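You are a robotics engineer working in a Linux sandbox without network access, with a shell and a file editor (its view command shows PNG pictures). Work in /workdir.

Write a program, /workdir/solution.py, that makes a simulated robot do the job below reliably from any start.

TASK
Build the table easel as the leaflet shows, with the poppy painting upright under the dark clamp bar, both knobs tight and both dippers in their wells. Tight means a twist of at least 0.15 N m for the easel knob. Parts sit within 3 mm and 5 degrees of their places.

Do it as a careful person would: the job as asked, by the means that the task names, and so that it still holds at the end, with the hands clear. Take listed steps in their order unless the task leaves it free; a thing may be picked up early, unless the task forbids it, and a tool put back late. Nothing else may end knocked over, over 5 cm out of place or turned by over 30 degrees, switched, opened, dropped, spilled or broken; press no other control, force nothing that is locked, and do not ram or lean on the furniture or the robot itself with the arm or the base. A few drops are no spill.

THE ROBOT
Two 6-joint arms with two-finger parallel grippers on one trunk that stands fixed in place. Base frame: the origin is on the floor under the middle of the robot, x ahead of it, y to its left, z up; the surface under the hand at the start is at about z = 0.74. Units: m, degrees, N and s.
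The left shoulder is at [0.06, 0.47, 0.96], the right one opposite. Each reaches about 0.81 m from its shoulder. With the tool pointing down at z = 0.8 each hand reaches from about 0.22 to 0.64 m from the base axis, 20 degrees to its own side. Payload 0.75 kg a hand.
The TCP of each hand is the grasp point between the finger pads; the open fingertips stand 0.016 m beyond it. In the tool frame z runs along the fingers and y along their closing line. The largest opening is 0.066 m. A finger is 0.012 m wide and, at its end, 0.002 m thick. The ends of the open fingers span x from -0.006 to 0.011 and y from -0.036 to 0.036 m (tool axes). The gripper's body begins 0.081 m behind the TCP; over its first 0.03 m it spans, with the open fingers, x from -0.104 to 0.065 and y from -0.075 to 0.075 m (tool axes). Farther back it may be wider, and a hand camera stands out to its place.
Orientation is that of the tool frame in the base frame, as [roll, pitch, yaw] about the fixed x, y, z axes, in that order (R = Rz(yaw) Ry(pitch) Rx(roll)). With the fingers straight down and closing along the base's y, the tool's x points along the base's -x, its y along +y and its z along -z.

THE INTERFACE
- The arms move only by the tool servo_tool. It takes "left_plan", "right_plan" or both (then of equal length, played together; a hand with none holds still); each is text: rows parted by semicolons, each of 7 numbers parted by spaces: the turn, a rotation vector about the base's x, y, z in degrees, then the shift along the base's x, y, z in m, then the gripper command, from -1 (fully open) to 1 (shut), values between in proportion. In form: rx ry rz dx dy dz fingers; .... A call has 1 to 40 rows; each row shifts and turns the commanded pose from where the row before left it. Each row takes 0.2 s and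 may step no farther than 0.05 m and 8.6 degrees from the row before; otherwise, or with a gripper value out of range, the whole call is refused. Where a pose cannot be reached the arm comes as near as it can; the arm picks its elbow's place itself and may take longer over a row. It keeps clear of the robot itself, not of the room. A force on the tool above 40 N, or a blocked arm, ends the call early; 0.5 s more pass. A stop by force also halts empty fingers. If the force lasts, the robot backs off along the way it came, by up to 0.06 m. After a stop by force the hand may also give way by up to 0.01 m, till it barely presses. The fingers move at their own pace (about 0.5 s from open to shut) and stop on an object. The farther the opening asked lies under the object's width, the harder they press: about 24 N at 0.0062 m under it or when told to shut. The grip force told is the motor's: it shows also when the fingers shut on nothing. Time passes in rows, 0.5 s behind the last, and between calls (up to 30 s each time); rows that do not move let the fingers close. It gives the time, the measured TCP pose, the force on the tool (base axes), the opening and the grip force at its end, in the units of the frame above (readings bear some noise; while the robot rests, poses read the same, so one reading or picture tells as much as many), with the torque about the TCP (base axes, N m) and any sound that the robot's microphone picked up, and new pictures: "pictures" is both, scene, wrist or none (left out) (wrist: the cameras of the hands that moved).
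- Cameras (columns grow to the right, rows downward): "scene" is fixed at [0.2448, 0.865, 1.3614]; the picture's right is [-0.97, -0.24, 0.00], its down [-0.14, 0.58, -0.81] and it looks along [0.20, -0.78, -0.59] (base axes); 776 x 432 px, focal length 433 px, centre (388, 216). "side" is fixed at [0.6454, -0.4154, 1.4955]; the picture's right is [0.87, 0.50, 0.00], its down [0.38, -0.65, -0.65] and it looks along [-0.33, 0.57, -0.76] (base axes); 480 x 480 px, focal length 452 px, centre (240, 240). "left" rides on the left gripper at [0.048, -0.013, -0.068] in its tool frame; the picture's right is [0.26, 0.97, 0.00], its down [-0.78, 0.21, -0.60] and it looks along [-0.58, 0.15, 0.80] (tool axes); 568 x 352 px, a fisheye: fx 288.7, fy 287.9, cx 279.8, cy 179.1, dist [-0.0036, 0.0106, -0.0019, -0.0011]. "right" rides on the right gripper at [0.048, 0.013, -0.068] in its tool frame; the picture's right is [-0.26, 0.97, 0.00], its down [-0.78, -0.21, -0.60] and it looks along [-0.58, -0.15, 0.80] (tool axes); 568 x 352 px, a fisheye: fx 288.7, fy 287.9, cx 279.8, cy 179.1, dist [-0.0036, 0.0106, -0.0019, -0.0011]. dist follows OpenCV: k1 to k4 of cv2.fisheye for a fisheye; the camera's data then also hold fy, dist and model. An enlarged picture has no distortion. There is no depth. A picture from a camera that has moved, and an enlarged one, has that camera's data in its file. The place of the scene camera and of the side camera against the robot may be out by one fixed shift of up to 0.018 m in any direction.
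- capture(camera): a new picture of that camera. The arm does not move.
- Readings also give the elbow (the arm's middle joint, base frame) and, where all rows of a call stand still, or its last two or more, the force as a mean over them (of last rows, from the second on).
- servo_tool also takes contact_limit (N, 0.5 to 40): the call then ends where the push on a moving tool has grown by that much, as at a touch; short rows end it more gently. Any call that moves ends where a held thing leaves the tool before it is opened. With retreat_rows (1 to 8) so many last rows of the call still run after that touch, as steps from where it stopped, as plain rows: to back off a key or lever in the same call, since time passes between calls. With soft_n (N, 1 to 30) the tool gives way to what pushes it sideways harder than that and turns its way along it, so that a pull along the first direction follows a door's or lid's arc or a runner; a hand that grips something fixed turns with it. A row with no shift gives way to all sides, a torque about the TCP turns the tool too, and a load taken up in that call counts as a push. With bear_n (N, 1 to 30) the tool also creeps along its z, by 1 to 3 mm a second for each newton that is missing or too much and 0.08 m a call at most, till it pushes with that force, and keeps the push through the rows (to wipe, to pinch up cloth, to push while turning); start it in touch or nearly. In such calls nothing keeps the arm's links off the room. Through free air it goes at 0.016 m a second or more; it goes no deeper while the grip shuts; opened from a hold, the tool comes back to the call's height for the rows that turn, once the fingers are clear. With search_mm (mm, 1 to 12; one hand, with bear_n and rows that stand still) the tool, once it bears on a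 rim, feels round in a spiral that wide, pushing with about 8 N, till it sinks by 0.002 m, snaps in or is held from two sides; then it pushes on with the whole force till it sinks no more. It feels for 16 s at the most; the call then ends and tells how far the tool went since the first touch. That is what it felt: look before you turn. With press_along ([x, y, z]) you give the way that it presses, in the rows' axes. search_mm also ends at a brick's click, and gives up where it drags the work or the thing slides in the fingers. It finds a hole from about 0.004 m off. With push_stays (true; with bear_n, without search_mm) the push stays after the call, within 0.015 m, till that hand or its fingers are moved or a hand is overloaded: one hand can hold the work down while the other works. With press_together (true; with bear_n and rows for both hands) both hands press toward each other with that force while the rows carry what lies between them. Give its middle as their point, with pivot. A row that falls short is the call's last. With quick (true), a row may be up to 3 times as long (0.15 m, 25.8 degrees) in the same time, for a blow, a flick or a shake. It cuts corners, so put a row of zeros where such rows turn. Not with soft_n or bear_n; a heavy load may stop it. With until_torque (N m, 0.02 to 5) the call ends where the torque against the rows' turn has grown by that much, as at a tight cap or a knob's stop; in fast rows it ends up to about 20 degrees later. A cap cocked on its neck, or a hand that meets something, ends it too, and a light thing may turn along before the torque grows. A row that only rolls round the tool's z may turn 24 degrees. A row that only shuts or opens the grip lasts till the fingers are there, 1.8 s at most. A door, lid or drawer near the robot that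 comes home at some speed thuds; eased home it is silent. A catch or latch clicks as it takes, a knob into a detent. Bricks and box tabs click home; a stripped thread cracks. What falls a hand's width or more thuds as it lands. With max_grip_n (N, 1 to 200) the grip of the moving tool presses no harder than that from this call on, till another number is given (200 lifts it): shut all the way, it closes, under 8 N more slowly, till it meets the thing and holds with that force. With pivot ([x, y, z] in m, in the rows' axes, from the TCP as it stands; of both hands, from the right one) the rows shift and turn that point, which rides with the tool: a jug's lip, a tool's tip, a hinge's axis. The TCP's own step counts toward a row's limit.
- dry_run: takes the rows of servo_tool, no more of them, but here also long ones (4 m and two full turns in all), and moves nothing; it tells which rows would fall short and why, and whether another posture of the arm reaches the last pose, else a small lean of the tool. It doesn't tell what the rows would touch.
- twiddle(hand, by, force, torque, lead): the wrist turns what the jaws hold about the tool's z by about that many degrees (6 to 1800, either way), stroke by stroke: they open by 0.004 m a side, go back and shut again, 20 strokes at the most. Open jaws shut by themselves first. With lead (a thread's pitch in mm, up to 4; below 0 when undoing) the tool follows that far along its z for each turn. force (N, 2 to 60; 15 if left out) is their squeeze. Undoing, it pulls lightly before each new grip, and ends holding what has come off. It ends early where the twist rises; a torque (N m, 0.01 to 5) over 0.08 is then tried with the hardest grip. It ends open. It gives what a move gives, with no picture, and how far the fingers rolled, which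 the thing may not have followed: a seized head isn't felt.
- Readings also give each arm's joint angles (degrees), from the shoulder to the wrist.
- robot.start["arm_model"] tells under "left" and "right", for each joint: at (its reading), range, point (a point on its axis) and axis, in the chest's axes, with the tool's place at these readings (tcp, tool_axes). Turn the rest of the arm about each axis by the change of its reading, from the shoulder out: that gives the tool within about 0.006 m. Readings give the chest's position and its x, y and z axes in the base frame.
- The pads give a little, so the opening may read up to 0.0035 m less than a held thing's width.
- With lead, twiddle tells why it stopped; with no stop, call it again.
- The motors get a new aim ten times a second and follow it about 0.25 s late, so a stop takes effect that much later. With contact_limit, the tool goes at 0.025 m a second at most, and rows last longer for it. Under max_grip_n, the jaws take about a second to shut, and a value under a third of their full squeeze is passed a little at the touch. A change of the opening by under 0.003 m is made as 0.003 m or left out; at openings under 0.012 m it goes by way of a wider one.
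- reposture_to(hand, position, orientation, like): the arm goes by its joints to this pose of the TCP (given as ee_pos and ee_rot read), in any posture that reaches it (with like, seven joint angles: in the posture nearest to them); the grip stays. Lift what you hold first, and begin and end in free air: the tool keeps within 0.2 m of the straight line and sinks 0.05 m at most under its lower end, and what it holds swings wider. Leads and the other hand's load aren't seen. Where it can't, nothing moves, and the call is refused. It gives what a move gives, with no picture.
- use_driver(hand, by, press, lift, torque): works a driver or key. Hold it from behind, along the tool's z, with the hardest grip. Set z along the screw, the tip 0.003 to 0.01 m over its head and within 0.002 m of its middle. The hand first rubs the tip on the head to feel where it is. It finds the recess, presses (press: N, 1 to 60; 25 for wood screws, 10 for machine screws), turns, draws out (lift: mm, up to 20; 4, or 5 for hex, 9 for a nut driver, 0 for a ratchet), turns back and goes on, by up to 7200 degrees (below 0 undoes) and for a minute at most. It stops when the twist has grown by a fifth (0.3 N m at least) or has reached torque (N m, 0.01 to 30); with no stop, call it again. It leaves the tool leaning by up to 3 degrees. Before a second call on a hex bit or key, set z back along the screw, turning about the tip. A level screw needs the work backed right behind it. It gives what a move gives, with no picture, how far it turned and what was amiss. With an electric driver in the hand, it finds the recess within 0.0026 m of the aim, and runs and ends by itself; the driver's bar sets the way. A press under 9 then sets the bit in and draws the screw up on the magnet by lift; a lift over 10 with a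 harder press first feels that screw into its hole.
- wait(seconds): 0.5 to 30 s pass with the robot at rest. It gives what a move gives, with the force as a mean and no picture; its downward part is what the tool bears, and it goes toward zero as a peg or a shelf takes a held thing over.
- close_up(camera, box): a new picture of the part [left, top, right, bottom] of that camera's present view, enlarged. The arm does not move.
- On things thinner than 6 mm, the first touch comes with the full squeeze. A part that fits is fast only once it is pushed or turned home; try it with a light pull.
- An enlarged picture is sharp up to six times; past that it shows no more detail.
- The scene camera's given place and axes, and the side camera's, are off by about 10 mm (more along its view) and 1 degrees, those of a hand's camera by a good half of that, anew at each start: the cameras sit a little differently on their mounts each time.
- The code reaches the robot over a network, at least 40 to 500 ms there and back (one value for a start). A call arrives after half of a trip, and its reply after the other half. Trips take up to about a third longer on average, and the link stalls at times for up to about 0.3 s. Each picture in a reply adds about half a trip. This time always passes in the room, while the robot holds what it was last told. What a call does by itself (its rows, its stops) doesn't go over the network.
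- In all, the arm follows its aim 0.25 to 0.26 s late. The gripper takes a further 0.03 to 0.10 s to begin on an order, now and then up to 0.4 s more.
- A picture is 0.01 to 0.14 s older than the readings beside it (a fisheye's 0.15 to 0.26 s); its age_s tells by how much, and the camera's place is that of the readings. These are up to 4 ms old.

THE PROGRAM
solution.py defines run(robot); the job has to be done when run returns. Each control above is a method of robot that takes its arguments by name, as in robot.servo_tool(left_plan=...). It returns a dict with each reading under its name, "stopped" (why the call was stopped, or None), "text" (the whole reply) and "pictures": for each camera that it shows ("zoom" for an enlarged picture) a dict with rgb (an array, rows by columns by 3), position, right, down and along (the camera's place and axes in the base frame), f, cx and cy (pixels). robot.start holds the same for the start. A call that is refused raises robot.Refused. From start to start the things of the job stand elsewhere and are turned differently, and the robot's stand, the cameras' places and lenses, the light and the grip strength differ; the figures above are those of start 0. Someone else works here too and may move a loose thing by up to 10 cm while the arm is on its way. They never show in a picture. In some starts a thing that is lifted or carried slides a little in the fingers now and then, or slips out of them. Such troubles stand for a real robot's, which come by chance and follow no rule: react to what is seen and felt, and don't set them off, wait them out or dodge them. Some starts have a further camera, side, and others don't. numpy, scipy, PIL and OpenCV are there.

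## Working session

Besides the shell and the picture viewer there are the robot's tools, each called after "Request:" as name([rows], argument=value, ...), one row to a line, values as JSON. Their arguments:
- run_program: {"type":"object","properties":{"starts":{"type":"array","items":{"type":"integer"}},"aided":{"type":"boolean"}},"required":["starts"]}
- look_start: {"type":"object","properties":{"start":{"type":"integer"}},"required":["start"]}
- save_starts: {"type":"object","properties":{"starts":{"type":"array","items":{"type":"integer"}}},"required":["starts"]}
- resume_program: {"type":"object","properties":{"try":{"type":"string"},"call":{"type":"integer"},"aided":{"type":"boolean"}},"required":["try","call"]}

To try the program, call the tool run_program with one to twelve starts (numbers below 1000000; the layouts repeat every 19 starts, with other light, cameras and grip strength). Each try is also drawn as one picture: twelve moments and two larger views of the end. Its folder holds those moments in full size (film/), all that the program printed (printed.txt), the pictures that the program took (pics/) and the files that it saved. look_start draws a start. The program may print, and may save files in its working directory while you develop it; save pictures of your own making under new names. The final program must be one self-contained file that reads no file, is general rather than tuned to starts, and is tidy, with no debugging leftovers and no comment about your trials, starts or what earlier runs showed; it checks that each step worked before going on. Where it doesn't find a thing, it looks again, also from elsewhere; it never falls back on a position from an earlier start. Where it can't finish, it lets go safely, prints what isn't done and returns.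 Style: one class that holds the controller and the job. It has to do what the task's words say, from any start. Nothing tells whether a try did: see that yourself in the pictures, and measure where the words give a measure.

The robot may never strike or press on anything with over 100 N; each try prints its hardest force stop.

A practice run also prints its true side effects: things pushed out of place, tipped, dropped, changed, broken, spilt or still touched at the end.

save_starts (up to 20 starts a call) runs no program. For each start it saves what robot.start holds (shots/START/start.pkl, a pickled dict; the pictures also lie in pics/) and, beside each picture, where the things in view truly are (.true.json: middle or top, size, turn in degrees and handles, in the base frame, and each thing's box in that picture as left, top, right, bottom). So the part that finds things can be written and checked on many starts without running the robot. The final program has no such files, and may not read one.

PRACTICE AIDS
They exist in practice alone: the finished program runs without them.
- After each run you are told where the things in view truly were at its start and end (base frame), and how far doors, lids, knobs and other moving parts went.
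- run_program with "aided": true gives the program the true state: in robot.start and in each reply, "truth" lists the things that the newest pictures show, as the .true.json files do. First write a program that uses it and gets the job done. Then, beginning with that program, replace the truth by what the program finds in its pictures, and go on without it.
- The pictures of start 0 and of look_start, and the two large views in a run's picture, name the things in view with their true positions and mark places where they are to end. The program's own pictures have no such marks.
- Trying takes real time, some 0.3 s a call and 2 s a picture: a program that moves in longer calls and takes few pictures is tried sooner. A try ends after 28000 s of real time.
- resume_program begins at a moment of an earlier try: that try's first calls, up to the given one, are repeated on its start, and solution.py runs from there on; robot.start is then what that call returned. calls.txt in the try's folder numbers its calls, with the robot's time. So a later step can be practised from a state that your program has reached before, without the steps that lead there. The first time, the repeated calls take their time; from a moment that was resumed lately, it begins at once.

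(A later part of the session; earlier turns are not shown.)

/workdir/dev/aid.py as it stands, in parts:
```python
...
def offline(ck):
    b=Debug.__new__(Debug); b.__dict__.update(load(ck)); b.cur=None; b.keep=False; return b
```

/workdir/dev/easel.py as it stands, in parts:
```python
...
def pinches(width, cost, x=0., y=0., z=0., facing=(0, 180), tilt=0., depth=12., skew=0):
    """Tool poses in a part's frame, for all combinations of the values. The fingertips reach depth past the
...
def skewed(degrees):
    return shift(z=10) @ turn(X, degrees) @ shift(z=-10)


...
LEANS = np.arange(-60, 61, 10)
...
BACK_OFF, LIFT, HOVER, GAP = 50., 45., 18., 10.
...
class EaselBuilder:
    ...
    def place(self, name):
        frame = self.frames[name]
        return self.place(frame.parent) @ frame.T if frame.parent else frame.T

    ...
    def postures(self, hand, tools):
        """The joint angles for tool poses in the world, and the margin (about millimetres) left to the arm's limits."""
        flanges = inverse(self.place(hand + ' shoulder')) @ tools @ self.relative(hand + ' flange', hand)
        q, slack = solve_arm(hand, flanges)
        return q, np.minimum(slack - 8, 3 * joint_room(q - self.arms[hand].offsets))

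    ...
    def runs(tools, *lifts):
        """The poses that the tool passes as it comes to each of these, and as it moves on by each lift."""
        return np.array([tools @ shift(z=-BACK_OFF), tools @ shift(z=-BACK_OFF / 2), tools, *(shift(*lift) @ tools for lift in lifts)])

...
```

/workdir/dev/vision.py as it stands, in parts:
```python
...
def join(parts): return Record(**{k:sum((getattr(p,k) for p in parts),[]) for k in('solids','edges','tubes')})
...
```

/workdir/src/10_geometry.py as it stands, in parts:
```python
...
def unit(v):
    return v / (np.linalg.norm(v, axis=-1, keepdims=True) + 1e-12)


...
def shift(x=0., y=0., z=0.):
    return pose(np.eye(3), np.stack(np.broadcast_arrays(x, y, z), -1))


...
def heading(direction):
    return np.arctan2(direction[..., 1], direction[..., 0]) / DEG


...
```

View /workdir/view/a.png

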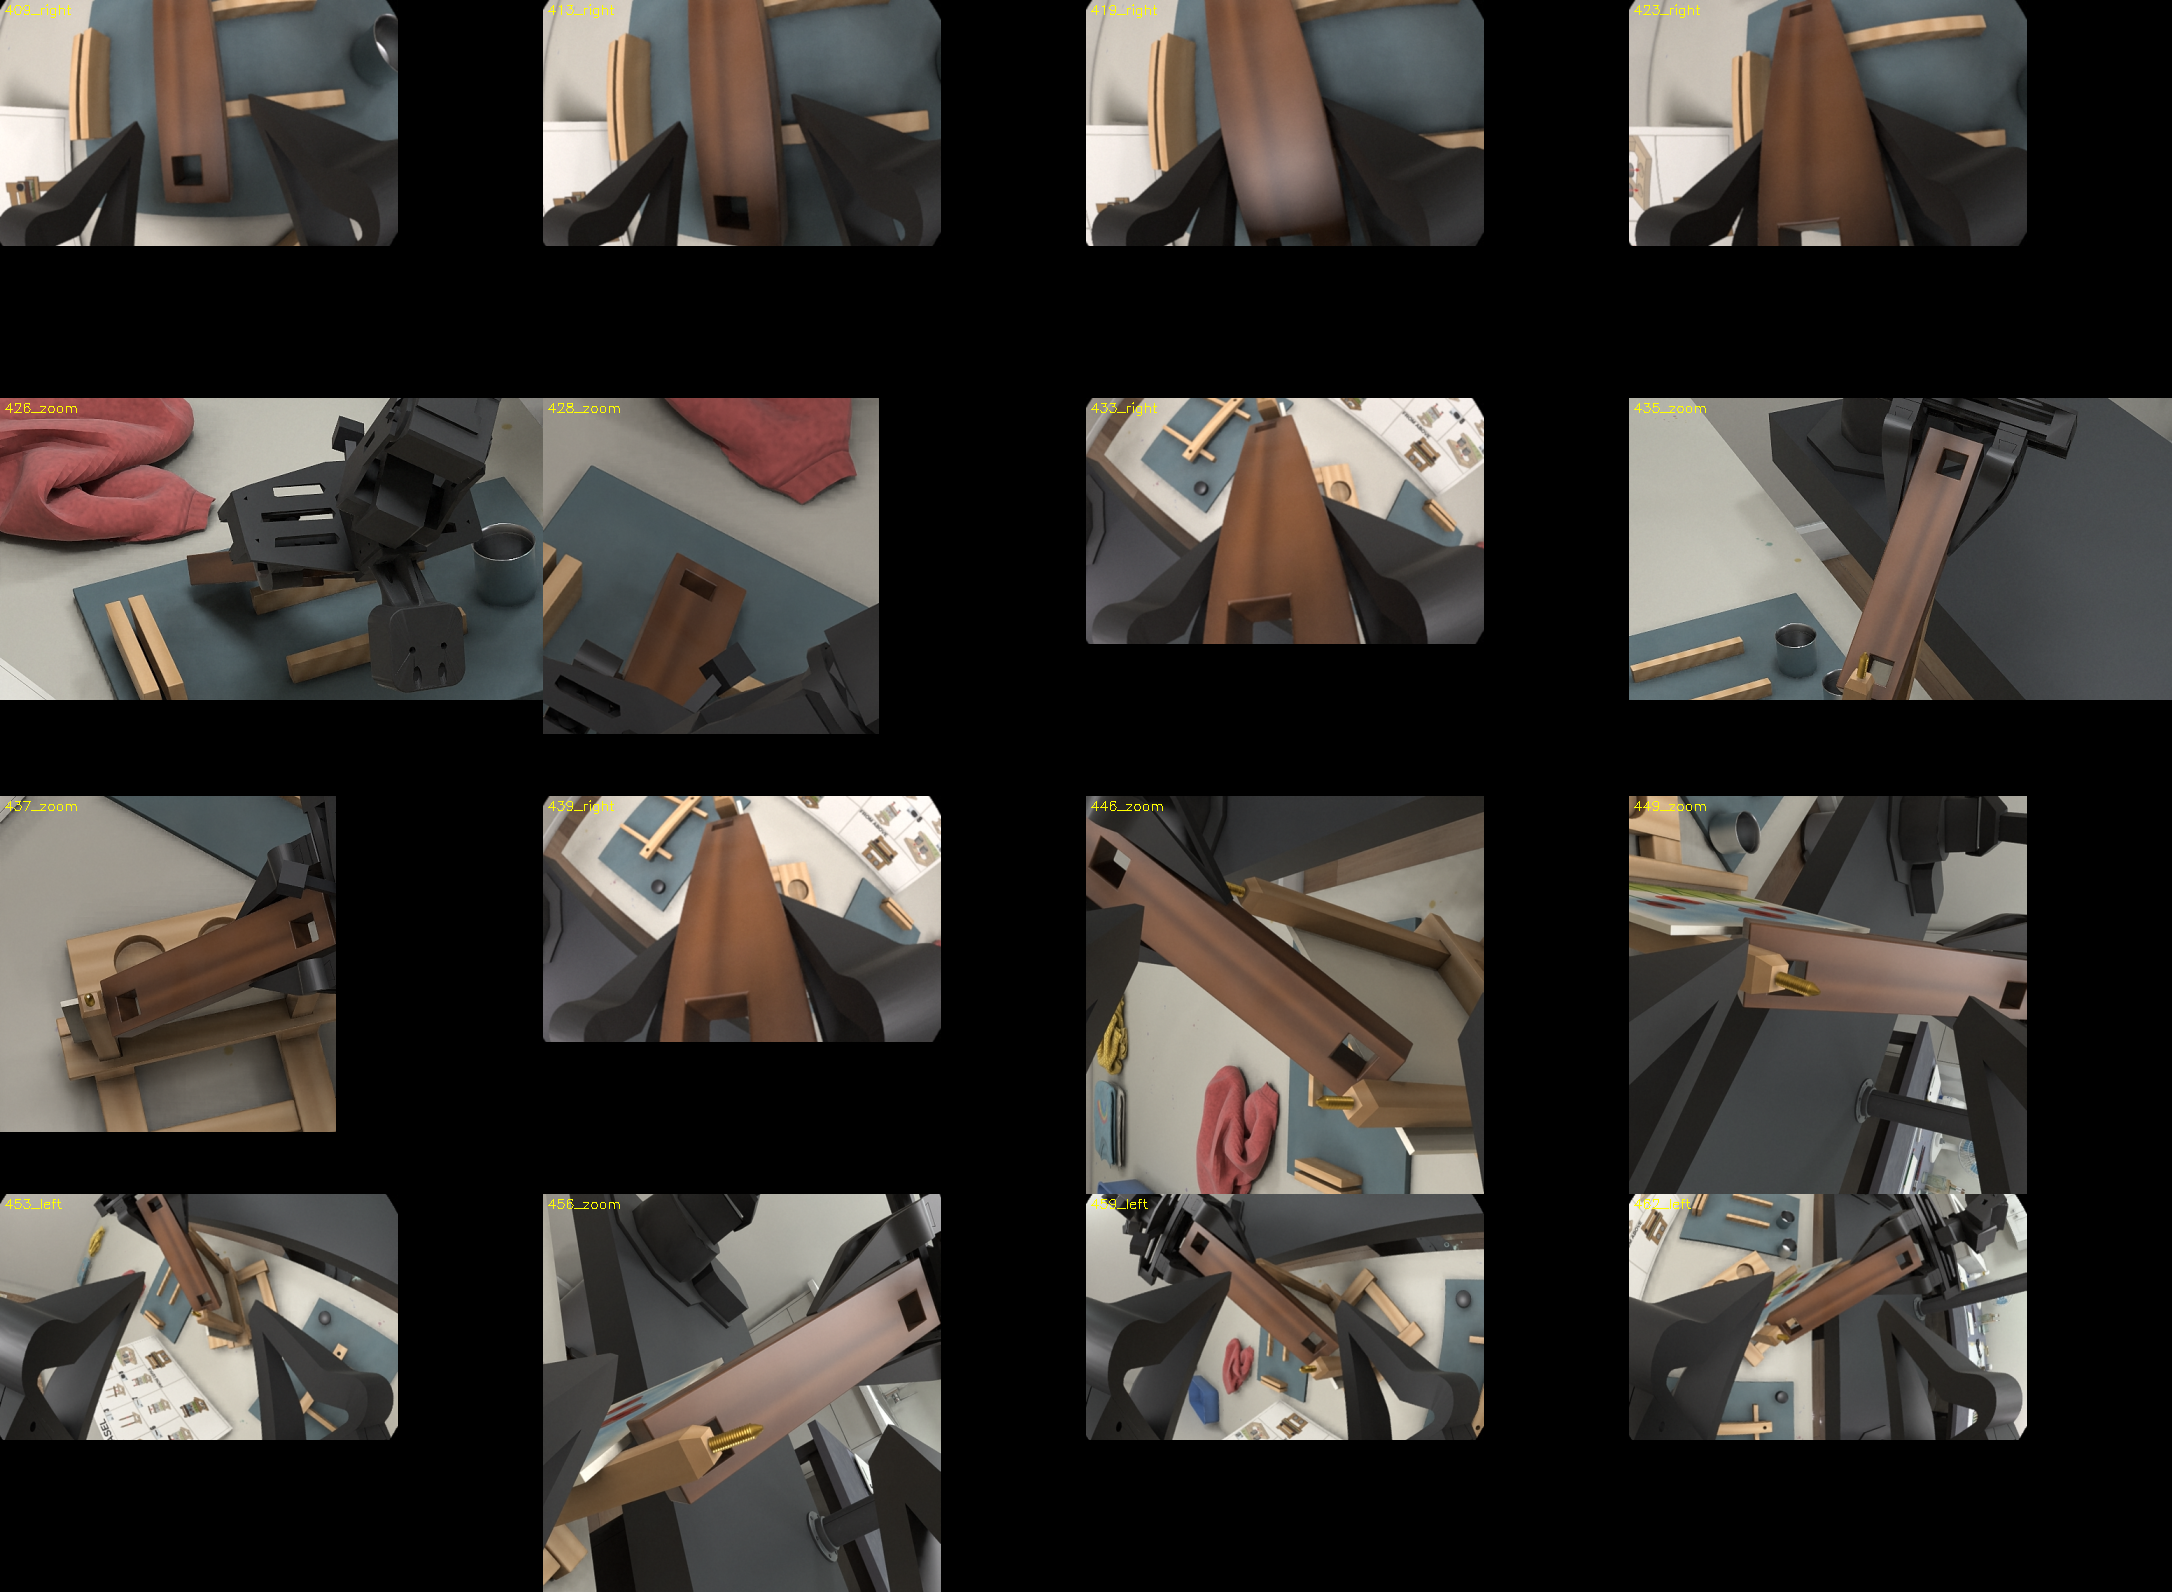

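```bash
cd /workdir; cat src/20_shapes.py | sed -n 1,178p; cat dev/site3.py; ls shots | tr '\n' ' '
```

```text
# ---------------------------------------------------------------- models of the things

ANY, WOOD, BOARD, BLACK = range(4)
TABLE_HEIGHT = 740.
BOARD_TOP, HOLDER_Y = 9., 135.
POST_X, POST_LENGTH, STUD_TIP, SOCKET_DEPTH = 75., 240., 263., 36.
MAST = shift(0, 12.4, 63.1) @ turn(X, -10)    # between the sockets' mouths, z along the posts
WELLS = shift([-35, 35], -74.2, 10)
LEDGE_THICKNESS, PAINTING_HEIGHT, HEAD_THICKNESS = 14., 150., 14.
UNDERSIDE = [(0, k) for k in range(4)]
TOPSIDE = [(1, k) for k in range(4)]


def rectangle(x0, x1, y0, y1, z):
    return np.array([[x0, y0, z], [x1, y0, z], [x1, y1, z], [x0, y1, z]], float)


def square(half, z, x=0):
    return rectangle(x - half, x + half, -half, half, z)


def piece(solids=(), edges=(), tubes=()):
    """Solids have eight corners; an edge has two ends, the normals of its two faces, a bevel and a material."""
    return Record(solids=list(solids), edges=list(edges), tubes=list(tubes))


def joined(pieces):
    return piece(*(sum((getattr(p, key) for p in pieces), []) for key in ('solids', 'edges', 'tubes')))


def placed(part, T):
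    R = T[:3, :3]
    return piece([apply(T, s) for s in part.solids],
                 [(apply(T, a), apply(T, b), R @ m, R @ n, *rest) for a, b, m, n, *rest in part.edges])


def prism(rings, material=WOOD, bevel=0., skip=()):
    """A body through level rectangles. Skip names edges to leave out: (ring, side), or a corner."""
    rings = np.array(rings)
    after = np.roll(rings, -1, 1)
    sides = unit(np.cross(after[:-1] - rings[:-1], rings[1:] - rings[:-1]))
    faces = np.concatenate([[[-Z] * 4], sides, [[Z] * 4]])
    edges = [(rings[i, k], after[i, k], faces[i, k], faces[i + 1, k], bevel, material)
             for i, k in product(range(len(rings)), range(4)) if (i, k) not in skip]
    edges += [(rings[i, k], rings[i + 1, k], sides[i, k - 1], sides[i, k], bevel, material)
              for i, k in product(range(len(sides)), range(4)) if k not in skip]
    return piece(np.concatenate([rings[:-1], rings[1:]], 1), edges)


def block(x0, x1, y0, y1, z0, z1, material=WOOD, bevel=1., skip=()):
    return prism([rectangle(x0, x1, y0, y1, z0), rectangle(x0, x1, y0, y1, z1)], material, bevel, skip)


def bulk(*extent):
    return piece(block(*extent).solids)


def mouth(ring):
    return piece(edges=[(a, b, Z, unit(np.cross(Z, b - a)), 0., WOOD) for a, b in zip(ring, np.roll(ring, -1, 0))])


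def hoop(centre, radius, up, outward, material=WOOD, count=24):
    axes = turn(Z, np.arange(count) * 360 / count)[:, :3, :3]
    return piece(edges=[(centre + radius * R[:, 0] - .01 * R[:, 1], centre + radius * R[:, 0] + .01 * R[:, 1],
                         up * Z, outward * R[:, 0], 0., material) for R in axes])


def tube(radius, z0, z1, material):
    half = (radius - .2) / np.sqrt(2)
    core = np.r_[square(half, z0), square(half, z1)]
    return piece([core, apply(turn(Z, 45), core)], tubes=[(radius, z0, z1, material)])


def finger(side):
    def ring(x0, x1, y0, y1, z):
        return rectangle(x0, x1, *sorted([side * y0, side * y1]), z)
    return [prism([ring(-19.1, 18.5, 5, 23.9, -34), ring(-1.45, 8.5, 0, 1.6, 16)], BLACK, skip=UNDERSIDE),
            piece([np.r_[ring(-31, 32, 5, 26, -48), ring(-22, 21, 4, 23, -34.5)],
                   np.r_[ring(-31, 32, 5, 26, -74), ring(-31, 32, 5, 26, -48)]])]


def palm(side):
    return [bulk(-35, 35, -77, 77, -103, -74), bulk(-35, 20, -22, 22, -142, -103), bulk(-116, -35, -23, 23, -142, -98),
            bulk(20, 70, 13 * side - 14, 13 * side + 14, -103, -69), bulk(-30, 30, -30, 30, -225, -142)]


def easel_base():
    parts = [block(-91, 91, -105, -44.2, 2, 22, bevel=0),
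             block(-59, 59, 71.7, 97.8, 2, 17.5, skip=[(0, 1), (0, 3), (1, 1), (1, 3), 0, 1, 2, 3])]
    for side, well in zip((-1, 1), WELLS):
        socket = joined([block(-15.6, 15.6, -15.6, 15.6, -50, 0), mouth(square(8.15, 0))])
        parts += [block(POST_X * side - 16, POST_X * side + 16, -44.2, 104.6, 2, 22, skip=[(0, 0), (1, 0), 0, 1]),
                  hoop(np.r_[well[:2, 3], 22], 21.55, 1, -1), placed(socket, MAST @ shift(POST_X * side))]
    return parts


def model(pieces):
    """Joins the pieces and spreads sample points over their edges."""
    whole, samples = joined(pieces), []
    for a, b, m, n, bevel, material in whole.edges:
        length = np.linalg.norm(b - a)
        count = int(np.clip(np.sqrt(length), 1, 24))
        samples += [np.r_[a + (b - a) * (k + .75) / (count + .5), (b - a) / length, m, n, bevel, material]
                    for k in range(count)]
    half = np.ptp(whole.solids, axis=(0, 1)) / 2
    corners = np.array(samples)[:, :3] if samples else np.concatenate(whole.solids)
    return Record(samples=np.reshape(samples, (-1, 14)), tubes=whole.tubes, solids=np.array(whole.solids),
                  middle=(corners.min(0) + corners.max(0)) / 2, radii=np.hypot(np.roll(half, 1), np.roll(half, 2)))


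SLAB = block(-120, 120, -160, 160, 2, BOARD_TOP, BOARD)
MODELS = {kind: model(pieces) for kind, pieces in {
    'base': easel_base(),
    'post': [prism([square(6, 0), square(8, 4), square(8, 235), square(5.5, POST_LENGTH)]), tube(3, 241, 257, ANY)],
    'ledge': [block(-110, 110, -30, 16.2, 0, LEDGE_THICKNESS, skip=[(1, 0)]),
              block(-110, 110, -30, -16.2, LEDGE_THICKNESS, 21.8, skip=UNDERSIDE),
              mouth(square(8.7, LEDGE_THICKNESS, -POST_X)), mouth(square(8.7, LEDGE_THICKNESS, POST_X))],
    'painting': [block(-100, 100, -2, 2, 0, PAINTING_HEIGHT, ANY, 0)],
    'clamp bar': [block(-95, 95, -24, 16.2, 0, 19.8), block(-25, 25, -24, -16, -7, 0, skip=TOPSIDE),
                  mouth(square(8.7, 19.8, -POST_X)), mouth(square(8.7, 19.8, POST_X))],
    'head rail': [block(-92, 92, -12, 12, 0, HEAD_THICKNESS)]
    + [hoop(np.array([x, 0, HEAD_THICKNESS]), 3.75, 1, -1, count=12) for x in (-POST_X, POST_X)],
    'knob': [tube(13.8, 1.7, 17.2, BLACK), hoop(1.7 * Z, 13.8, -1, 1, BLACK), hoop(17.2 * Z, 13.8, 1, 1, ANY),
             bulk(-5, 5, -5, 5, 0, 1.7)],
    'dipper': [tube(20, 0, 38, ANY), hoop(0 * Z, 20, -1, 1, ANY), hoop(39.5 * Z, 21, 1, 1, ANY)],
    'left board': [SLAB] + [block(-110, 70, y - 5.2, y + 5.2, BOARD_TOP, 25.2, skip=UNDERSIDE) for y in (-60, 60)],
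    'right board': [SLAB, block(-50, 50, 122.6, 147.4, BOARD_TOP, 39, skip=UNDERSIDE)]
    + [block(x - 5.2, x + 5.2, -67, 56, BOARD_TOP, 25.2, skip=UNDERSIDE) for x in (-40, 40)],
    'finger+': finger(1), 'finger-': finger(-1), 'left palm': palm(-1), 'right palm': palm(1),
    'upper arm': [bulk(-30, 30, -35, 35, -30, UPPER_ARM + 25), bulk(-30, 90, -35, 35, UPPER_ARM - 30, UPPER_ARM + 30)],
    'forearm': [bulk(-25, 25, -35, 35, -25, FOREARM + 20)],
}.items()}


# ---------------------------------------------------------------- solids

FACES = np.array([[0, 3, 2, 1], [4, 5, 6, 7], [0, 1, 5, 4], [1, 2, 6, 5], [2, 3, 7, 6], [3, 0, 4, 7]])
EDGES = np.array([[0, 1], [1, 2], [0, 4], [2, 6]])


def carried(T, solids):
    """The solids at one pose or at many."""
    return apply(T, solids.reshape(-1, 3)).reshape(T.shape[:-2] + solids.shape)


def face_normals(solids):
    corners = solids[:, FACES]
    return unit(np.cross(corners[:, :, 2] - corners[:, :, 0], corners[:, :, 3] - corners[:, :, 1]))


def hidden(points, eye, solids):
    """Which points a solid hides from the eye. One that the eye lies in or on hides nothing."""
    normals = face_normals(solids)
    levels = (normals * solids[:, FACES[:, 0]]).sum(-1)
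    near = (points @ normals.reshape(-1, 3).T).reshape(len(points), -1, 6) - levels
    far = normals @ eye - levels
    share = near / np.where(np.abs(near - far) < 1e-9, 1e-9, near - far)
    enter = np.where(near > 0, np.where(far > 0, 2, share), 0).max(-1)
    leave = np.where((near <= 0) & (far > 0), share, 1).min(-1)
    return ((enter < leave) & (far.max(-1) > 12)).any(-1)


def clearance(moving, fixed, enough=30.):
    """For each set of moving solids, their least gap to the fixed ones; below zero where they overlap."""
    low, high = moving.min(2)[:, :, None], moving.max(2)[:, :, None]
    apart = np.maximum(fixed.min(1) - high, low - fixed.max(1)).max(-1)
    gaps, pairs = np.full(len(moving), enough), np.argwhere(apart < enough)
    for start in range(0, len(pairs), 2000):
        case, i, j = pairs[start:start + 2000].T
        A, B = moving[case, i], fixed[j]
        a, b = (S[:, EDGES[:, 1]] - S[:, EDGES[:, 0]] for S in (A, B))
        axes = np.concatenate([face_normals(A), face_normals(B), unit(np.cross(a[:, :, None], b[:, None])).reshape(-1, 16, 3)], 1)
        a, b = A @ axes.transpose(0, 2, 1), B @ axes.transpose(0, 2, 1)
        gap = np.maximum(a.min(1) - b.max(1), b.min(1) - a.max(1))
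        np.minimum.at(gaps, case, np.where(np.abs(axes).sum(-1) > .9, gap, -np.inf).max(1))
    return gaps


from logged import *
def off(ck):
    b=Logged.__new__(Logged); b.__dict__.update(load(ck)); b.cur=None; b.keep=False; b.robot=Record(n=0); return b
def detail(b,site):
    out=[]; pf=b.plan_fetch; ps=b.plan_strokes
    def f(names,seat):
        t=time.time(); p=pf(names,seat); out.append('%s %s(%.0fs)'%(names[0][:2],'%s%.1f'%(p.hand[0],p.merit) if p else 'NONE',time.time()-t)); return p
    def g(name,seat):
        p=ps(name,seat); out.append('[%s]'%('%s%d'%(p.hand[0],p.stroke) if p else 'NONE')); return p
    b.plan_fetch=f; b.plan_strokes=g; b.rehearsing=True; b.merits=[]; m=b.rehearse(site,-999); del b.plan_fetch,b.plan_strokes
    print(site[:2,3].round(),'%4.0f %.1f'%(heading(site[:3,0]),m),' '.join(out),flush=True)
if __name__=='__main__':
    b=off(sys.argv[1]); S=b.sites(); m=b.rate_sites(S); print(len(S)); tried=[]
    for i in np.argsort(-m):
        if len(tried)<int(sys.argv[2]) and all(np.linalg.norm(step_between(S[i],o))>20 for o in tried):
            tried.append(S[i]); print('%.1f'%m[i],bool(b.plan_carrying(S[i])),end=' '); detail(b,S[i])
0 1 10 11 12 13 14 15 16 17 18 2 3 4 5 6 7 8 9 
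```

```bash
cd /workdir; for f in runs/03*/printed.txt runs/04*/printed.txt runs/04*/log.txt; do awk -v f=$f '/pick clamp/{print f, $0; c=3; next} c>0 && /closed|load|handover|Setback/{print "      ", substr($0,1,130); c--}' $f; done 2>/dev/null | grep -A3 'skew [-0-9]*[1-9]' | head -120; echo; for f in runs/033*/printed.txt runs/044*/printed.txt; do grep -H 'pick clamp' $f | grep 'skew 0'; done
```

```text
runs/033_start44/printed.txt [453] pick clamp bar right skew -20 merit 0.92 [39. -4. 19.] [ 0. -0. -1.]
       [464]   closed [19.9  0.  -0.   0.1  3.3 -0.7] [19.3 -0.2  0.1  0.2  3.4 -2.7] 42.9 marks 53
       [472]   closed [19.3 -0.2  0.1  0.2  3.4 -2.7] [ 2.9 -0.2  0.   0.2  0.5 -2.7] 40.0 marks None
       [472]   load meas [ 2.9 -0.2  0.   0.2  0.5 -2.7] blur 11.2 40.0
--
runs/033_start46/printed.txt [479] pick clamp bar right skew 10 merit 2.39 [-28.  -4.  15.] [ 0.64 -0.   -0.77]
       [495]   closed [-10.3   0.2   0.1  -0.1  -0.9   2.4] [-6.   0.9  0.4  5.9 -2.  -2.3] 41.0 marks 23
       [499]   closed [-6.   0.9  0.4  5.9 -2.  -2.3] [-0.9 -4.2 -0.5  6.9 -0.4 -1. ] 39.6 marks 24
       [499]   load meas [-0.9 -4.2 -0.5  6.9 -0.4 -1. ] blur 2.2 39.6
runs/033_start47/printed.txt [476] pick clamp bar right skew 20 merit 0.02 [-39.  -4.  25.] [-0.64 -0.   -0.77]
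       [488]   closed [-20.1   0.1   0.3   0.2  -3.5   0.9] [-19.4  -0.1   0.8   0.1  -4.    1.1] 45.0 marks 40
       [492]   closed [-19.4  -0.1   0.8   0.1  -4.    1.1] [-1.1 -4.9 -1.7  0.  -0.5 -1.8] 39.5 marks 33
       [492]   load meas [-1.1 -4.9 -1.7  0.  -0.5 -1.8] blur 2.1 39.5
--
runs/044_start57/printed.txt [328] pick clamp bar right skew -16 merit 0.99 [88. -4. 18.] [-0.17  0.   -0.98]
       [340]   closed [15.7 -0.1 -0.2 -0.4  3.2 -0.1] [12.3  0.4  0.6 -0.7  2.3 -1.7] 41.7 marks 26
       [344]   closed [12.3  0.4  0.6 -0.7  2.3 -1.7] [  0.2 -13.3   1.1   1.5  -0.4  -2. ] 39.3 marks 21
       [344]   load meas [  0.2 -13.3   1.1   1.5  -0.4  -2. ] blur 5.3 39.3
--
runs/044_start59/printed.txt [388] pick clamp bar right skew -22 merit -0.04 [-67.  -4.  18.] [ 0.17 -0.   -0.98]
       [400]   closed [22.2 -0.  -0.7  0.7  3.   1.4] [14.6 -1.9  1.7  0.3  2.6 -2.3] 42.1 marks 27
       [404]   closed [14.6 -1.9  1.7  0.3  2.6 -2.3] [  2.7 -22.2   1.5   6.6   0.5  -5.5] 39.6 marks 25
       [404]   load meas [  2.7 -22.2   1.5   6.6   0.5  -5.5] blur 4.0 39.6
--
runs/044_start63/printed.txt [434] pick clamp bar right skew 10 merit 0.98 [21. -4. 20.] [ 0.34  0.   -0.94]
       Setback: the clamp bar is not where it was seen
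runs/044_start63/printed.txt [477] pick clamp bar right skew 0 merit 1.04 [65. -4. 25.] [ 0.17  0.   -0.98]
       [490]   closed [ 0.2 -0.2  0.1 -0.4 -0.5 -1.1] [-0.1 -0.1  0.1 -0.4 -0.1 -1.3] 39.3 marks 27

runs/033_start42/printed.txt:[396] pick clamp bar right skew 0 merit 2.90 [-6. -4. 17.] [ 0.34 -0.   -0.94]
runs/033_start42/printed.txt:[445] pick clamp bar right skew 0 merit 2.39 [-27.  -4.  17.] [ 0.34 -0.   -0.94]
runs/033_start45/printed.txt:[408] pick clamp bar right skew 0 merit 2.86 [-6. -4. 17.] [ 0.34 -0.   -0.94]
runs/033_start45/printed.txt:[452] pick clamp bar right skew 0 merit 2.41 [-27.  -4.  17.] [ 0.34 -0.   -0.94]
runs/033_start45/printed.txt:[516] pick clamp bar right skew 0 merit 2.23 [-70.  -4.  16.] [ 0.5  -0.   -0.87]
runs/033_start48/printed.txt:[375] pick clamp bar right skew 0 merit 2.67 [-28.  -4.  15.] [ 0.64 -0.   -0.77]
runs/033_start50/printed.txt:[375] pick clamp bar right skew 0 merit 2.91 [ 0. -4. 20.] [ 0.34  0.   -0.94]
runs/033_start51/printed.txt:[436] pick clamp bar right skew 0 merit 1.44 [24. -4. 19.] [-0.64 -0.   -0.77]
runs/033_start52/printed.txt:[427] pick clamp bar right skew 0 merit 0.82 [ 0. -4. 20.] [ 0.34  0.   -0.94]
runs/033_start52/printed.txt:[474] pick clamp bar right skew 0 merit 0.49 [-91.  -4.  16.] [ 0.5  -0.   -0.87]
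runs/033_start56/printed.txt:[377] pick clamp bar left skew 0 merit 2.05 [-87.  -4.  19.] [ 0.64  0.   -0.77]
runs/044_start58/printed.txt:[422] pick clamp bar right skew 0 merit 1.42 [27. -4. 17.] [-0.34  0.   -0.94]
runs/044_start58/printed.txt:[460] pick clamp bar right skew 0 merit 1.20 [64. -4. 19.] [-0.5  -0.   -0.87]
runs/044_start58/printed.txt:[502] pick clamp bar right skew 0 merit 0.93 [22. -4. 19.] [-0.5  -0.   -0.87]
runs/044_start60/printed.txt:[559] pick clamp bar right skew 0 merit 1.46 [19. -4. 19.] [-0.17 -0.   -0.98]
runs/044_start63/printed.txt:[477] pick clamp bar right skew 0 merit 1.04 [65. -4. 25.] [ 0.17  0.   -0.98]
runs/044_start68/printed.txt:[370] pick clamp bar right skew 0 merit 2.70 [24. -4. 19.] [-0.64 -0.   -0.77]
runs/044_start70/printed.txt:[385] pick clamp bar right skew 0 merit 1.45 [24. -4. 19.] [-0.64 -0.   -0.77]
runs/044_start72/printed.txt:[463] pick clamp bar right skew 0 merit 2.65 [-6. -4. 17.] [ 0.34 -0.   -0.94]
runs/044_start73/printed.txt:[491] pick clamp bar right skew 0 merit 1.37 [28. -4. 16.] [-0.5   0.   -0.87]
runs/044_start74/printed.txt:[365] pick clamp bar right skew 0 merit 2.74 [-6. -4. 17.] [ 0.34 -0.   -0.94]
```

```bash
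cd /workdir; cat > dev/far1.py <<'E'
from logged import *
fs=sorted(glob.glob('../runs/044_*/ck_s0.pk')+glob.glob('../runs/033_*/ck_s0.pk'),key=lambda f:int(f.split('start')[1].split('/')[0])%19)
for f in fs:
    b=offline(f); k=int(f.split('start')[1].split('/')[0])
    if 'painting' not in b.frames: continue
    P=b.place('painting'); B=b.place('right board')
    out=[]
    def best(P,xs,skews,z=140,depth=10):
        g=pinches(4,lambda g:0,x=xs,z=z,tilt=LEANS,depth=depth).poses
        m=-999
        for sk in skews:
            r=b.runs(P@g@skewed(sk),LIFT*Z)
            m=max(m,b.postures('right',r)[1].min(0).max())
        return m
    d=unit((b.place('right shoulder')[:3,3]-P[:3,3])*[1,1,0])
    row=lambda P:' '.join('%4.0f'%best(P,[-30,0,30],(s,-s),*( (140,10) if s<=10 else (147,6))) for s in (0,10,16,22,28))
    print(k,k%19,P[:2,3].round(),'%4.0f'%heading(P[:3,0]),'board',B[:2,3].round(),'%4.0f'%heading(B[:3,0]),'|',row(P),'| drag35',row(shift(*35*d)@P))
E
cd dev; python3 far1.py; sed -n '/def solve_arm/,/^def /p' ../src/10_geometry.py; grep -n "UPPER_ARM\|PARKED\|SHOULDER" ../src/10_geometry.py | head
```

```text
57 0 [ 535. -127.]  -91 board [ 400. -124.]  -91 |   83  102  101   88   92 | drag35  103  108  104  101  109
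58 1 [ 649. -112.]  -84 board [ 514. -126.]  -84 |  -30    7   27   47   58 | drag35    4   40   58   72   77
59 2 [ 690. -134.]  -89 board [ 554. -136.]  -89 |  -50  -27    5   25   42 | drag35  -27   19   39   54   68
60 3 [ 632. -205.]  -87 board [ 497. -211.]  -87 |   14   50   65   82   83 | drag35   47   77   91   94   94
42 4 [ 593. -295.]  -97 board [ 459. -279.]  -97 |   77  101  109  108  101 | drag35  100  119  116  111  112
62 5 [ 649. -197.]  -86 board [ 514. -206.]  -86 |  -27   27   47   62   76 | drag35   23   54   74   87   92
63 6 [ 631. -258.]  -96 board [ 497. -245.]  -96 |   42   71   85   94   93 | drag35   68   94  105  102   97
44 6 [ 624. -261.]  -96 board [ 490. -247.]  -96 |   45   72   86   93   93 | drag35   70   95  104  103   98
45 7 [ 590. -255.]  -90 board [ 455. -255.]  -90 |   57   85  102  105  104 | drag35   83  109  113  111  111
65 8 [ 550. -217.]  -90 board [ 414. -217.]  -90 |   91  108  110  101  106 | drag35  113  115  114  119  123
46 8 [ 544. -214.]  -89 board [ 408. -215.]  -89 |   91  108  111  102  107 | drag35  113  115  115  118  124
47 9 [ 640. -170.]  -97 board [ 506. -154.]  -97 |   28   56   69   77   65 | drag35   56   80   92   86   73
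48 10 [ 592. -322.]  -86 board [ 457. -333.]  -86 |   46   79   95  109  108 | drag35   77  104  121  119  119
68 11 [ 544. -147.]  -85 board [ 410. -160.]  -85 |   69   94  103  103   91 | drag35   91  114  110  110  106
50 12 [ 546. -313.]  -90 board [ 410. -313.]  -90 |   98  122  121  121  123 | drag35  121  132  130  134  131
70 13 [ 646. -261.]  -85 board [ 511. -271.]  -85 |   -8   29   49   66   81 | drag35   26   58   78   93   98
51 13 [ 642. -265.]  -86 board [ 507. -275.]  -86 |   -3   33   52   70   86 | drag35   31   62   80   96   98
52 14 [ 693. -210.]  -96 board [ 559. -196.]  -96 |  -28   16   36   53   64 | drag35   14   48   63   78   77
72 15 [ 652. -286.]  -91 board [ 517. -284.]  -91 |    6   42   59   77   87 | drag35   39   70   86  101   95
73 16 [ 699. -299.]  -85 board [ 564. -311.]  -85 |  -59  -25   -1   20   41 | drag35  -27   13   33   53   71
54 16 [ 698. -294.]  -85 board [ 563. -306.]  -85 |  -58  -25    1   22   43 | drag35  -26   14   35   54   72
74 17 [ 658. -277.]  -89 board [ 522. -280.]  -89 |   -6   31   51   67   82 | drag35   28   59   79   94   98
55 17 [ 651. -273.]  -88 board [ 516. -276.]  -88 |   -3   33   53   70   85 | drag35   30   62   81   96   98
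56 18 [ 539. -118.]  -94 board [ 403. -108.]  -94 |   84   95   85   82   88 | drag35  103  105   96  102   98
def solve_arm(hand, T):
    """The joint angles for tool poses given from the shoulder, and how far the arm stays from being stretched."""
    wrist = T[..., :3, 3] - HAND_LENGTH * T[..., :3, 2]
    upper, distance = np.hypot(ELBOW_OFFSET, UPPER_ARM), np.linalg.norm(wrist, axis=-1)
    bend = np.arccos(np.clip((distance ** 2 - upper ** 2 - FOREARM ** 2) / (2 * upper * FOREARM), -1, 1))
    pitch = np.arccos(wrist[..., 2] / distance) - np.arctan2(FOREARM * np.sin(bend), upper + FOREARM * np.cos(bend))
    crook = np.arctan2(ELBOW_OFFSET, UPPER_ARM)
    W = turn(Y, -(pitch + bend) / DEG) @ turn(Z, -heading(wrist)) @ T
    q = np.stack([heading(wrist) * DEG, pitch - crook, bend + crook, np.arctan2(W[..., 1, 2], W[..., 0, 2]),
                  np.arccos(np.clip(W[..., 2, 2], -1, 1)), np.arctan2(W[..., 2, 1], -W[..., 2, 0])], -1)
    return q / DEG * SENSE[hand], upper + FOREARM - distance


def joint_room(q):
103:SHOULDER = {'left': shift(60, 470, 960), 'right': shift(60, -470, 960)}
104:ELBOW_OFFSET, UPPER_ARM, FOREARM, HAND_LENGTH = 60., 300., 300., 199.7
107:PARKED = np.array([5., -25, 95, 0, 90, 0])
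115:    fore = upper @ shift(ELBOW_OFFSET, 0, UPPER_ARM) @ turn(Y, q[2])
131:    upper, distance = np.hypot(ELBOW_OFFSET, UPPER_ARM), np.linalg.norm(wrist, axis=-1)
134:    crook = np.arctan2(ELBOW_OFFSET, UPPER_ARM)
164:    miss = untwist(inverse(SHOULDER[hand] @ tool) @ read_pose(reply, hand)) * weight
```

```bash
cd /workdir; cat src/30_vision.py; cat src/10_geometry.py | sed -n 1,100p
```

```text
# ---------------------------------------------------------------- pictures

def camera_pose(picture):
    return pose(np.c_[picture['right'], picture['down'], picture['along']], np.multiply(picture['position'], 1000))


def pixels(picture, points):
    """Where points given in the camera's frame show in the picture."""
    if picture.get('model') == 'fisheye':
        radius = np.hypot(points[..., :1], points[..., 1:2]) + 1e-9
        angle = np.arctan2(radius, points[..., 2:])
        bent = angle * np.polyval([*picture['dist'][::-1], 1], angle ** 2)
        return points[..., :2] * bent / radius * [picture['f'], picture['fy']] + [picture['cx'], picture['cy']]
    return points[..., :2] / np.maximum(points[..., 2:], 1e-3) * picture['f'] + [picture['cx'], picture['cy']]


def in_frame(picture, points, border=4):
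    uv = pixels(picture, points)
    return (points[..., 2] > 10) & np.all((uv > border) & (uv < np.subtract(picture['rgb'].shape[1::-1], border)), -1)


def colours(picture):
    """Log brightness, red over blue and red over green."""
    logs = np.log(picture['rgb'].astype(np.float32) + 20)
    return np.dstack([logs.mean(2), logs[..., 0] - logs[..., 2], logs[..., 0] - logs[..., 1]])


def table_tint(picture):
    """The colour cast of the pale surfaces, which is mostly that of the table."""
    tones = colours(picture)[::3, ::3].reshape(-1, 3)
    tones = tones[picture['rgb'][::3, ::3].max(2).ravel() < 250]
    pale = tones[tones[:, 0] > np.percentile(tones[:, 0], 90) - .25]
    return np.float32([0, *np.median(pale[:, 1:], 0)])


def ramp(value, zero, one):
    return np.clip((value - zero) / (one - zero), 0, 1)


def likeness(tones):
    """How much the tones look like each material."""
    light, warmth = tones[..., 0], tones[..., 1]
    return np.stack([np.ones_like(light), ramp(warmth, .06, .22), ramp(warmth, 0, -.08),
                     ramp(light, 5, 4.5) * ramp(warmth, .25, .12)])


def outline(body, picture, eye, blockers):
    """The model's edge points that the picture shows. The eye's pose and the blockers are in the model's frame."""
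    points, along, m, n, bevel, material = np.split(body.samples, [3, 6, 9, 12, 13], 1)
    ray = unit(eye[:3, 3] - points)
    least, most = np.sort([(m * ray).sum(1), (n * ray).sum(1)], 0)
    outward = unit(np.cross(along, ray))
    outward *= np.where((outward * (m + n)).sum(1, keepdims=True) < 0, -1, 1)
    rim = (least <= 0)[:, None]
    rows = np.c_[points + bevel * (np.where(rim, outward, unit(m + n)) - m - n), points + .4 * unit(m + n),
                 along, outward, rim, material]
    rows = rows[(most > .02) & (rim[:, 0] | (least > .12)) & (np.abs((along * ray).sum(1)) < .97)]
    for radius, z0, z1, material in body.tubes:
        distance = np.hypot(*eye[:2, 3])
        if distance > max(2 * radius, .2 * abs(eye[2, 3])):
            sides = turn(Z, heading(eye[:3, 3]) + np.array([1, -1]) * np.arccos(radius / distance) / DEG)[:, :3, 0]
            rows = np.r_[rows, [np.r_[radius * side + z * Z, (radius + .4) * side + z * Z, Z, side, 1, material]
                                for side, z in product(sides, np.linspace(z0 + 1, z1 - 1, 6))]]
    rows = rows[in_frame(picture, apply(inverse(eye), rows[:, :3]))]
    if len(rows):
        rows = rows[~hidden(rows[:, 3:6], eye[:3, 3], blockers)]
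    seen = apply(inverse(eye), rows[:, :3])
    uv = pixels(picture, seen)
    slope = np.stack([(pixels(picture, seen + .01 * axis) - uv) / .01 for axis in eye[:3, :3]], 2)
    tangent = unit(np.einsum('nij,nj->ni', slope, rows[:, 6:9]))
    normal = tangent[:, ::-1] * [1, -1]
    normal *= np.where(np.einsum('ni,nij,nj->n', normal, slope, rows[:, 9:12]) < 0, -1, 1)[:, None]
    gradient = np.einsum('ni,nij->nj', normal, slope)
    return Record(uv=uv, tangent=tangent, normal=normal, scale=np.linalg.norm(gradient, axis=1), rim=rows[:, 12] > 0,
                  material=rows[:, 13].astype(int), slopes=np.c_[np.cross(rows[:, :3], gradient) * DEG, gradient])


def edges_across(tones, line, reach):
    """The offsets (pixels) and strengths of the five best edges across each point of an outline."""
    steps = np.arange(-reach - 4, reach + 5)
    uv = (line.uv[:, None] + steps[:, None] * line.normal[:, None] - .5).astype(np.float32)
    tangent = line.tangent[:, None].astype(np.float32)
    strips = np.mean([cv2.remap(tones, uv + k * tangent, None, cv2.INTER_LINEAR, borderMode=cv2.BORDER_REPLICATE)
                      for k in (-2.5, -1.2, 0, 1.2, 2.5)], 0)
    change = np.sqrt(gaussian_filter1d(strips, .9, axis=1, order=1, mode='nearest') ** 2 @ [1, 2, 2])
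    like = likeness(strips)[line.material, np.arange(len(uv))]
    inside, outside = np.maximum(like[:, :-6], like[:, 1:-5]), np.maximum(like[:, 6:], like[:, 5:-1])
    fitting = np.where(line.rim[:, None], inside, np.minimum(inside, outside))
    before, peak, after = change[:, 2:-4], change[:, 3:-3], change[:, 4:-2]
    strength = np.where((peak > before) & (peak >= after), peak ** 2 / (peak ** 2 + .03 ** 2) * (.1 + .9 * fitting), 0)
    offset = steps[3:-3] + np.clip(.5 * (before - after) / np.minimum(before - 2 * peak + after, -1e-9), -1, 1)
    best = np.argsort(-strength * np.exp(-.5 * (steps[3:-3] / steps[-1]) ** 2), axis=1)[:, :5]
    return np.take_along_axis(offset, best, 1), np.take_along_axis(strength, best, 1)


def contrast(tones, line, moves, margin):
    """For each shift of a thing, how much lighter the picture is just outside its outline than just inside."""
    def light(side):
        uv = line.uv + (moves @ line.slopes[:, 3:].T + side * margin * line.scale)[..., None] * line.normal
        return cv2.remap(tones[..., 0], np.float32(uv - .5), None, cv2.INTER_LINEAR, borderMode=cv2.BORDER_REPLICATE)
    return np.clip(light(1) - light(-1), -1, 1) @ line.rim


def pull_onto_edges(slopes, scale, offset, strength, guess, tries, widths):
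    """Moves each try (in standard deviations, from the guess) onto the edges and gives the best."""
    noise = ((.4 * scale) ** 2 + .6) * max(1, len(scale) / 40)
    for width in widths:
        miss = offset - ((tries - guess) @ slopes.T)[..., None]
        weight = strength * np.exp(-.5 * (miss / np.maximum(width * scale, .8)[:, None]) ** 2)
        total = weight.sum(2) + .15
        stiffness = (slopes.T * (weight.sum(2) / total / noise)[:, None]) @ slopes + np.eye(6)
        pull = ((weight * miss).sum(2) / total / noise) @ slopes - tries
        tries = tries + np.linalg.solve(stiffness, pull[..., None])[..., 0]
    best = np.argmax(np.log(total).sum(1) - (tries ** 2).sum(1))
    return tries[best], np.linalg.inv(stiffness[best]), weight[best].max(1) > .2


# ---------------------------------------------------------------- recognising things

PALE, TEAL = [-.1, .32, .14], [-.48, -.2, -.12]
FIELD, CELL, COARSE = np.array([[200, -620], [800, 620]]), 3, 4
BOARDS = {'left board': 1, 'right board': -1}


def look(tone, vary=.25, rests=([0, 0, 0],), marks=(), marks_vary=(.4, .1, .06)):
    """Tone is that of the top faces, against the table. Rests are the turns in which the thing lies still.
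    A mark is a point, its normal and its tone; marks tell apart poses that have the same outline."""
    return Record(tone=tone, vary=[vary, .13, .07], rests=turned(rests), marks_vary=marks_vary,
                  marks=np.reshape([np.concatenate(mark) for mark in marks], (-1, 9)))


GRASS, SKY, CANVAS, BRASS, PLASTIC, STEEL = np.array(
    [[-.7, .29, -.07], [-.33, -.22, -.13], [-.35, .15, .05], [-.9, .75, .22], [-1.1, -.08, -.02], [-.4, -.03, 0]])
LOOKS = {
    'base': look(PALE),
    'left board': look(TEAL),
    'right board': look(TEAL),
    'painting': look([.1, .03, .01], rests=[[0, 0, 0], [0, 180, 0]], marks=[mark for x in (-80, -60, 60, 80) for mark in (
        ([x, -2, 12], -Y, GRASS), ([x, -2, 138], -Y, SKY), ([x, 2, 90], Y, CANVAS))]),
    'ledge': look(PALE),
    'clamp bar': look([-.73, .35, .22], rests=[[0, 0, 0], [-12.3, 0, 0]]),
    'post': look(PALE, rests=[[90, 0, 0]], marks=[([0, 1, z], Y, BRASS) for z in (246, 250, 254)], marks_vary=(.5, .35, .15)),
    'head rail': look(PALE),
    'dipper': look([-.8, -.1, -.05], .6),
    'knob': look(PLASTIC, .35, rests=[[0, 0, 0], [90, 0, 0]], marks=[
        mark for side in (X, Y, -X, -Y) for mark in ((6 * side + 18 * Z, Z, PLASTIC), (6 * side, -Z, STEEL))]),
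}


def edge_distances(tones):
    """For each of eight directions, the distance (quarter pixels) to the nearest edge that faces that way."""
    smooth = cv2.GaussianBlur(tones * np.float32([1, 1.4, 1.4]), (0, 0), .8)
    slopes = np.array([cv2.Sobel(smooth, cv2.CV_32F, *order) for order in ((1, 0), (0, 1))]) / 8
    dx, dy = np.take_along_axis(slopes, np.argmax((slopes ** 2).sum(0), 2)[None, :, :, None], 3)[..., 0]
    edges = cv2.Canny(np.int16(1000 * dx), np.int16(1000 * dy), 22, 40, L2gradient=True) > 0
    facing = np.arctan2(dy, dx) / DEG
    apart = [cv2.distanceTransform(np.uint8(~edges | (np.abs(wrap(2 * facing - 45 * k)) > 42)), cv2.DIST_L2, 3) for k in range(8)]
    return np.uint8(np.minimum(4 * np.array(apart), 255))


def covered(picture, eye, solids):
    """Which coarse pixels of the picture the solids cover."""
    rows, columns = np.mgrid[:picture['rgb'].shape[0]:COARSE, :picture['rgb'].shape[1]:COARSE] + COARSE / 2
    plane = np.c_[columns.ravel() - picture['cx'], rows.ravel() - picture['cy']] / picture['f']
    radius = np.linalg.norm(plane, axis=1, keepdims=True)
    angle = radius if picture.get('model') == 'fisheye' else np.arctan(radius)
    far = apply(eye, 4000 * np.c_[unit(plane) * np.sin(angle), np.cos(angle)])
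    mask = np.zeros(len(far), bool)
    for solid in solids:
        offsets = solid - eye[:3, 3]
        axis = unit(offsets.mean(0))
        near = np.flatnonzero((far - eye[:3, 3]) @ axis > 4000 * (unit(offsets) @ axis).min() - 1)
        if len(near):
            mask[near] |= hidden(far[near], eye[:3, 3], solid[None])
    return cv2.dilate(np.uint8(mask.reshape(rows.shape)), np.ones((2, 2))) > 0


def agreement(view, kind, poses, tolerance, count):
    """For each pose, over about count points: the summed fit and the summed weight of the colours, and with a
    tolerance also of the edges and the marks. A point that something else covers counts little, and as a poor fit."""
    samples, looks, picture = MODELS[kind].samples, LOOKS[kind], view.picture
    samples = samples[np.linspace(0, len(samples) - 1, min(count, len(samples))).astype(int)]
    points, along, m, n, _, material = np.split(samples, [3, 6, 9, 12, 13], 1)
    T = np.float32(inverse(view.eye) @ poses)
    eyes, size = inverse(T)[:, None, :3, 3], np.array(picture['rgb'].shape[1::-1])

    def total(uv, facing, fit):
        column, row = np.moveaxis(np.clip(uv, 0, size - 1).astype(int), -1, 0)
        weight = facing & (uv[..., 0] > 2) & (uv[..., 1] > 2) & (column < size[0] - 2) & (row < size[1] - 2)
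        taken = view.taken[row // COARSE, column // COARSE]
        return [(weight * np.where(taken, .04, fit(row, column))).sum(1), (weight * np.where(taken, .2, 1)).sum(1)]

    def tone_fit(spots, normals, tones, vary):
        return total(pixels(picture, apply(T, spots)), (unit(eyes - spots) * normals).sum(-1) > .2,
                     lambda *at: np.exp(-.5 * (((view.tones[at] - tones - view.level * X) / vary) ** 2).sum(-1)))

    upper = ((m - n) @ looks.rests[0, 2, :3] >= 0)[:, None]
    face, side = np.where(upper, m, n), np.where(upper, n, m)
    shade = np.clip(1 - poses[:, 2, :3] @ face.T, 0, 1)[..., None]
    tones = np.where((material == WOOD) & (kind in BOARDS), PALE, looks.tone) - .55 * shade * X
    sums = tone_fit(points - 3.5 * side, face, tones, looks.vary * (1 + .6 * shade))
    if tolerance:
        uv, rays = pixels(picture, apply(T, points)), eyes - points
        direction = np.round(heading(pixels(picture, apply(T, points + along)) - uv) / 22.5 + 4).astype(int) % 8
        slack = 4 * np.maximum(tolerance * picture['f'] / np.linalg.norm(rays, axis=-1), 1.3)
        sums += total(uv, np.maximum((rays * m).sum(-1), (rays * n).sum(-1)) > 0,
                      lambda *at: np.exp(-.5 * (view.distances[(direction, *at)] / slack) ** 2))
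        sums += tone_fit(*np.split(looks.marks, 3, 1), looks.marks_vary)
    return np.array(sums)


def merged(sums):
    """One score, from 0 to 1, for the sums of agreement."""
    colour, *rest = sums[::2] / (sums[1::2] + np.array([2, 4, .5])[:len(sums) // 2, None])
    return np.sqrt(colour) * rest[0] * np.where(sums[5] > 0, .7 + .4 * rest[1], 1) if rest else colour
"""Builds the table easel: posts, ledge, painting, clamp bar, head rail, knobs and dippers.

Lengths are in millimetres and angles in degrees; a pose is a 4 x 4 matrix. A Kalman filter holds
the poses of the parts and the errors of the arms and cameras. It is fed by laying the edges of the
parts' models on those in the pictures. Grips and paths are planned against the same models.
"""
from collections import defaultdict
from itertools import islice, product
from types import SimpleNamespace as Record

import cv2
import numpy as np
from scipy.ndimage import gaussian_filter1d
from scipy.spatial.transform import Rotation

DEG = np.pi / 180
X, Y, Z = np.eye(3)


# ---------------------------------------------------------------- poses

def unit(v):
    return v / (np.linalg.norm(v, axis=-1, keepdims=True) + 1e-12)


def pose(rotation, place):
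    T = np.zeros(np.broadcast_shapes(np.shape(rotation)[:-2], np.shape(place)[:-1]) + (4, 4))
    T[..., :3, :3], T[..., :3, 3], T[..., 3, 3] = rotation, place, 1
    return T


def shift(x=0., y=0., z=0.):
    return pose(np.eye(3), np.stack(np.broadcast_arrays(x, y, z), -1))


def turn(axis, degrees):
    angle = np.asarray(degrees)[..., None, None] * DEG
    K = np.cross(np.eye(3), axis)
    return pose(np.eye(3) + np.sin(angle) * K + (1 - np.cos(angle)) * (K @ K), np.zeros(3))


def turned(rotation_vectors):
    return pose(Rotation.from_rotvec(rotation_vectors, degrees=True).as_matrix(), np.zeros(3))


def inverse(T):
    back = np.swapaxes(T[..., :3, :3], -1, -2)
    return pose(back, -(back @ T[..., :3, 3:])[..., 0])


def apply(T, points):
    return np.asarray(points) @ np.swapaxes(T[..., :3, :3], -1, -2) + (T[..., None, :3, 3] if T.ndim > 2 else T[:3, 3])


def twist(change):
    """The pose for a rotation vector (degrees) and a shift."""
    return pose(cv2.Rodrigues(np.asarray(change[:3], float) * DEG)[0], change[3:])


def untwist(T):
    return np.r_[Rotation.from_matrix(T[:3, :3]).as_rotvec(degrees=True), T[:3, 3]]


def step_between(A, B):
    """The turn and the shift, in base axes, that lead from pose A to pose B."""
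    return untwist(pose(B[:3, :3] @ A[:3, :3].T, B[:3, 3] - A[:3, 3]))


def blend(A, B, share):
    step = step_between(A, B) * share
    return pose(twist(step)[:3, :3] @ A[:3, :3], A[:3, 3] + step[3:])


def adjoint(T):
    """Takes a small twist from the frame T into the frame that T is given in."""
    R = T[:3, :3]
    return np.block([[R, np.zeros((3, 3))], [np.cross(np.eye(3), T[:3, 3]) @ R * DEG, R]])


def spread(turning=0., shifting=0., pivot=(0, 0, 0)):
    """The covariance of a pose that may be off by so much about and along its axes."""
    A = adjoint(shift(*pivot))
    return A @ np.diag(np.r_[np.broadcast_to(turning, 3), np.broadcast_to(shifting, 3)] ** 2.) @ A.T


def heading(direction):
    return np.arctan2(direction[..., 1], direction[..., 0]) / DEG


def wrap(degrees):
    return (degrees + 180) % 360 - 180


def grid(*axes):
    return [a.ravel() for a in np.meshgrid(*axes, indexing='ij')]


# ---------------------------------------------------------------- arms

HANDS = ('left', 'right')
```

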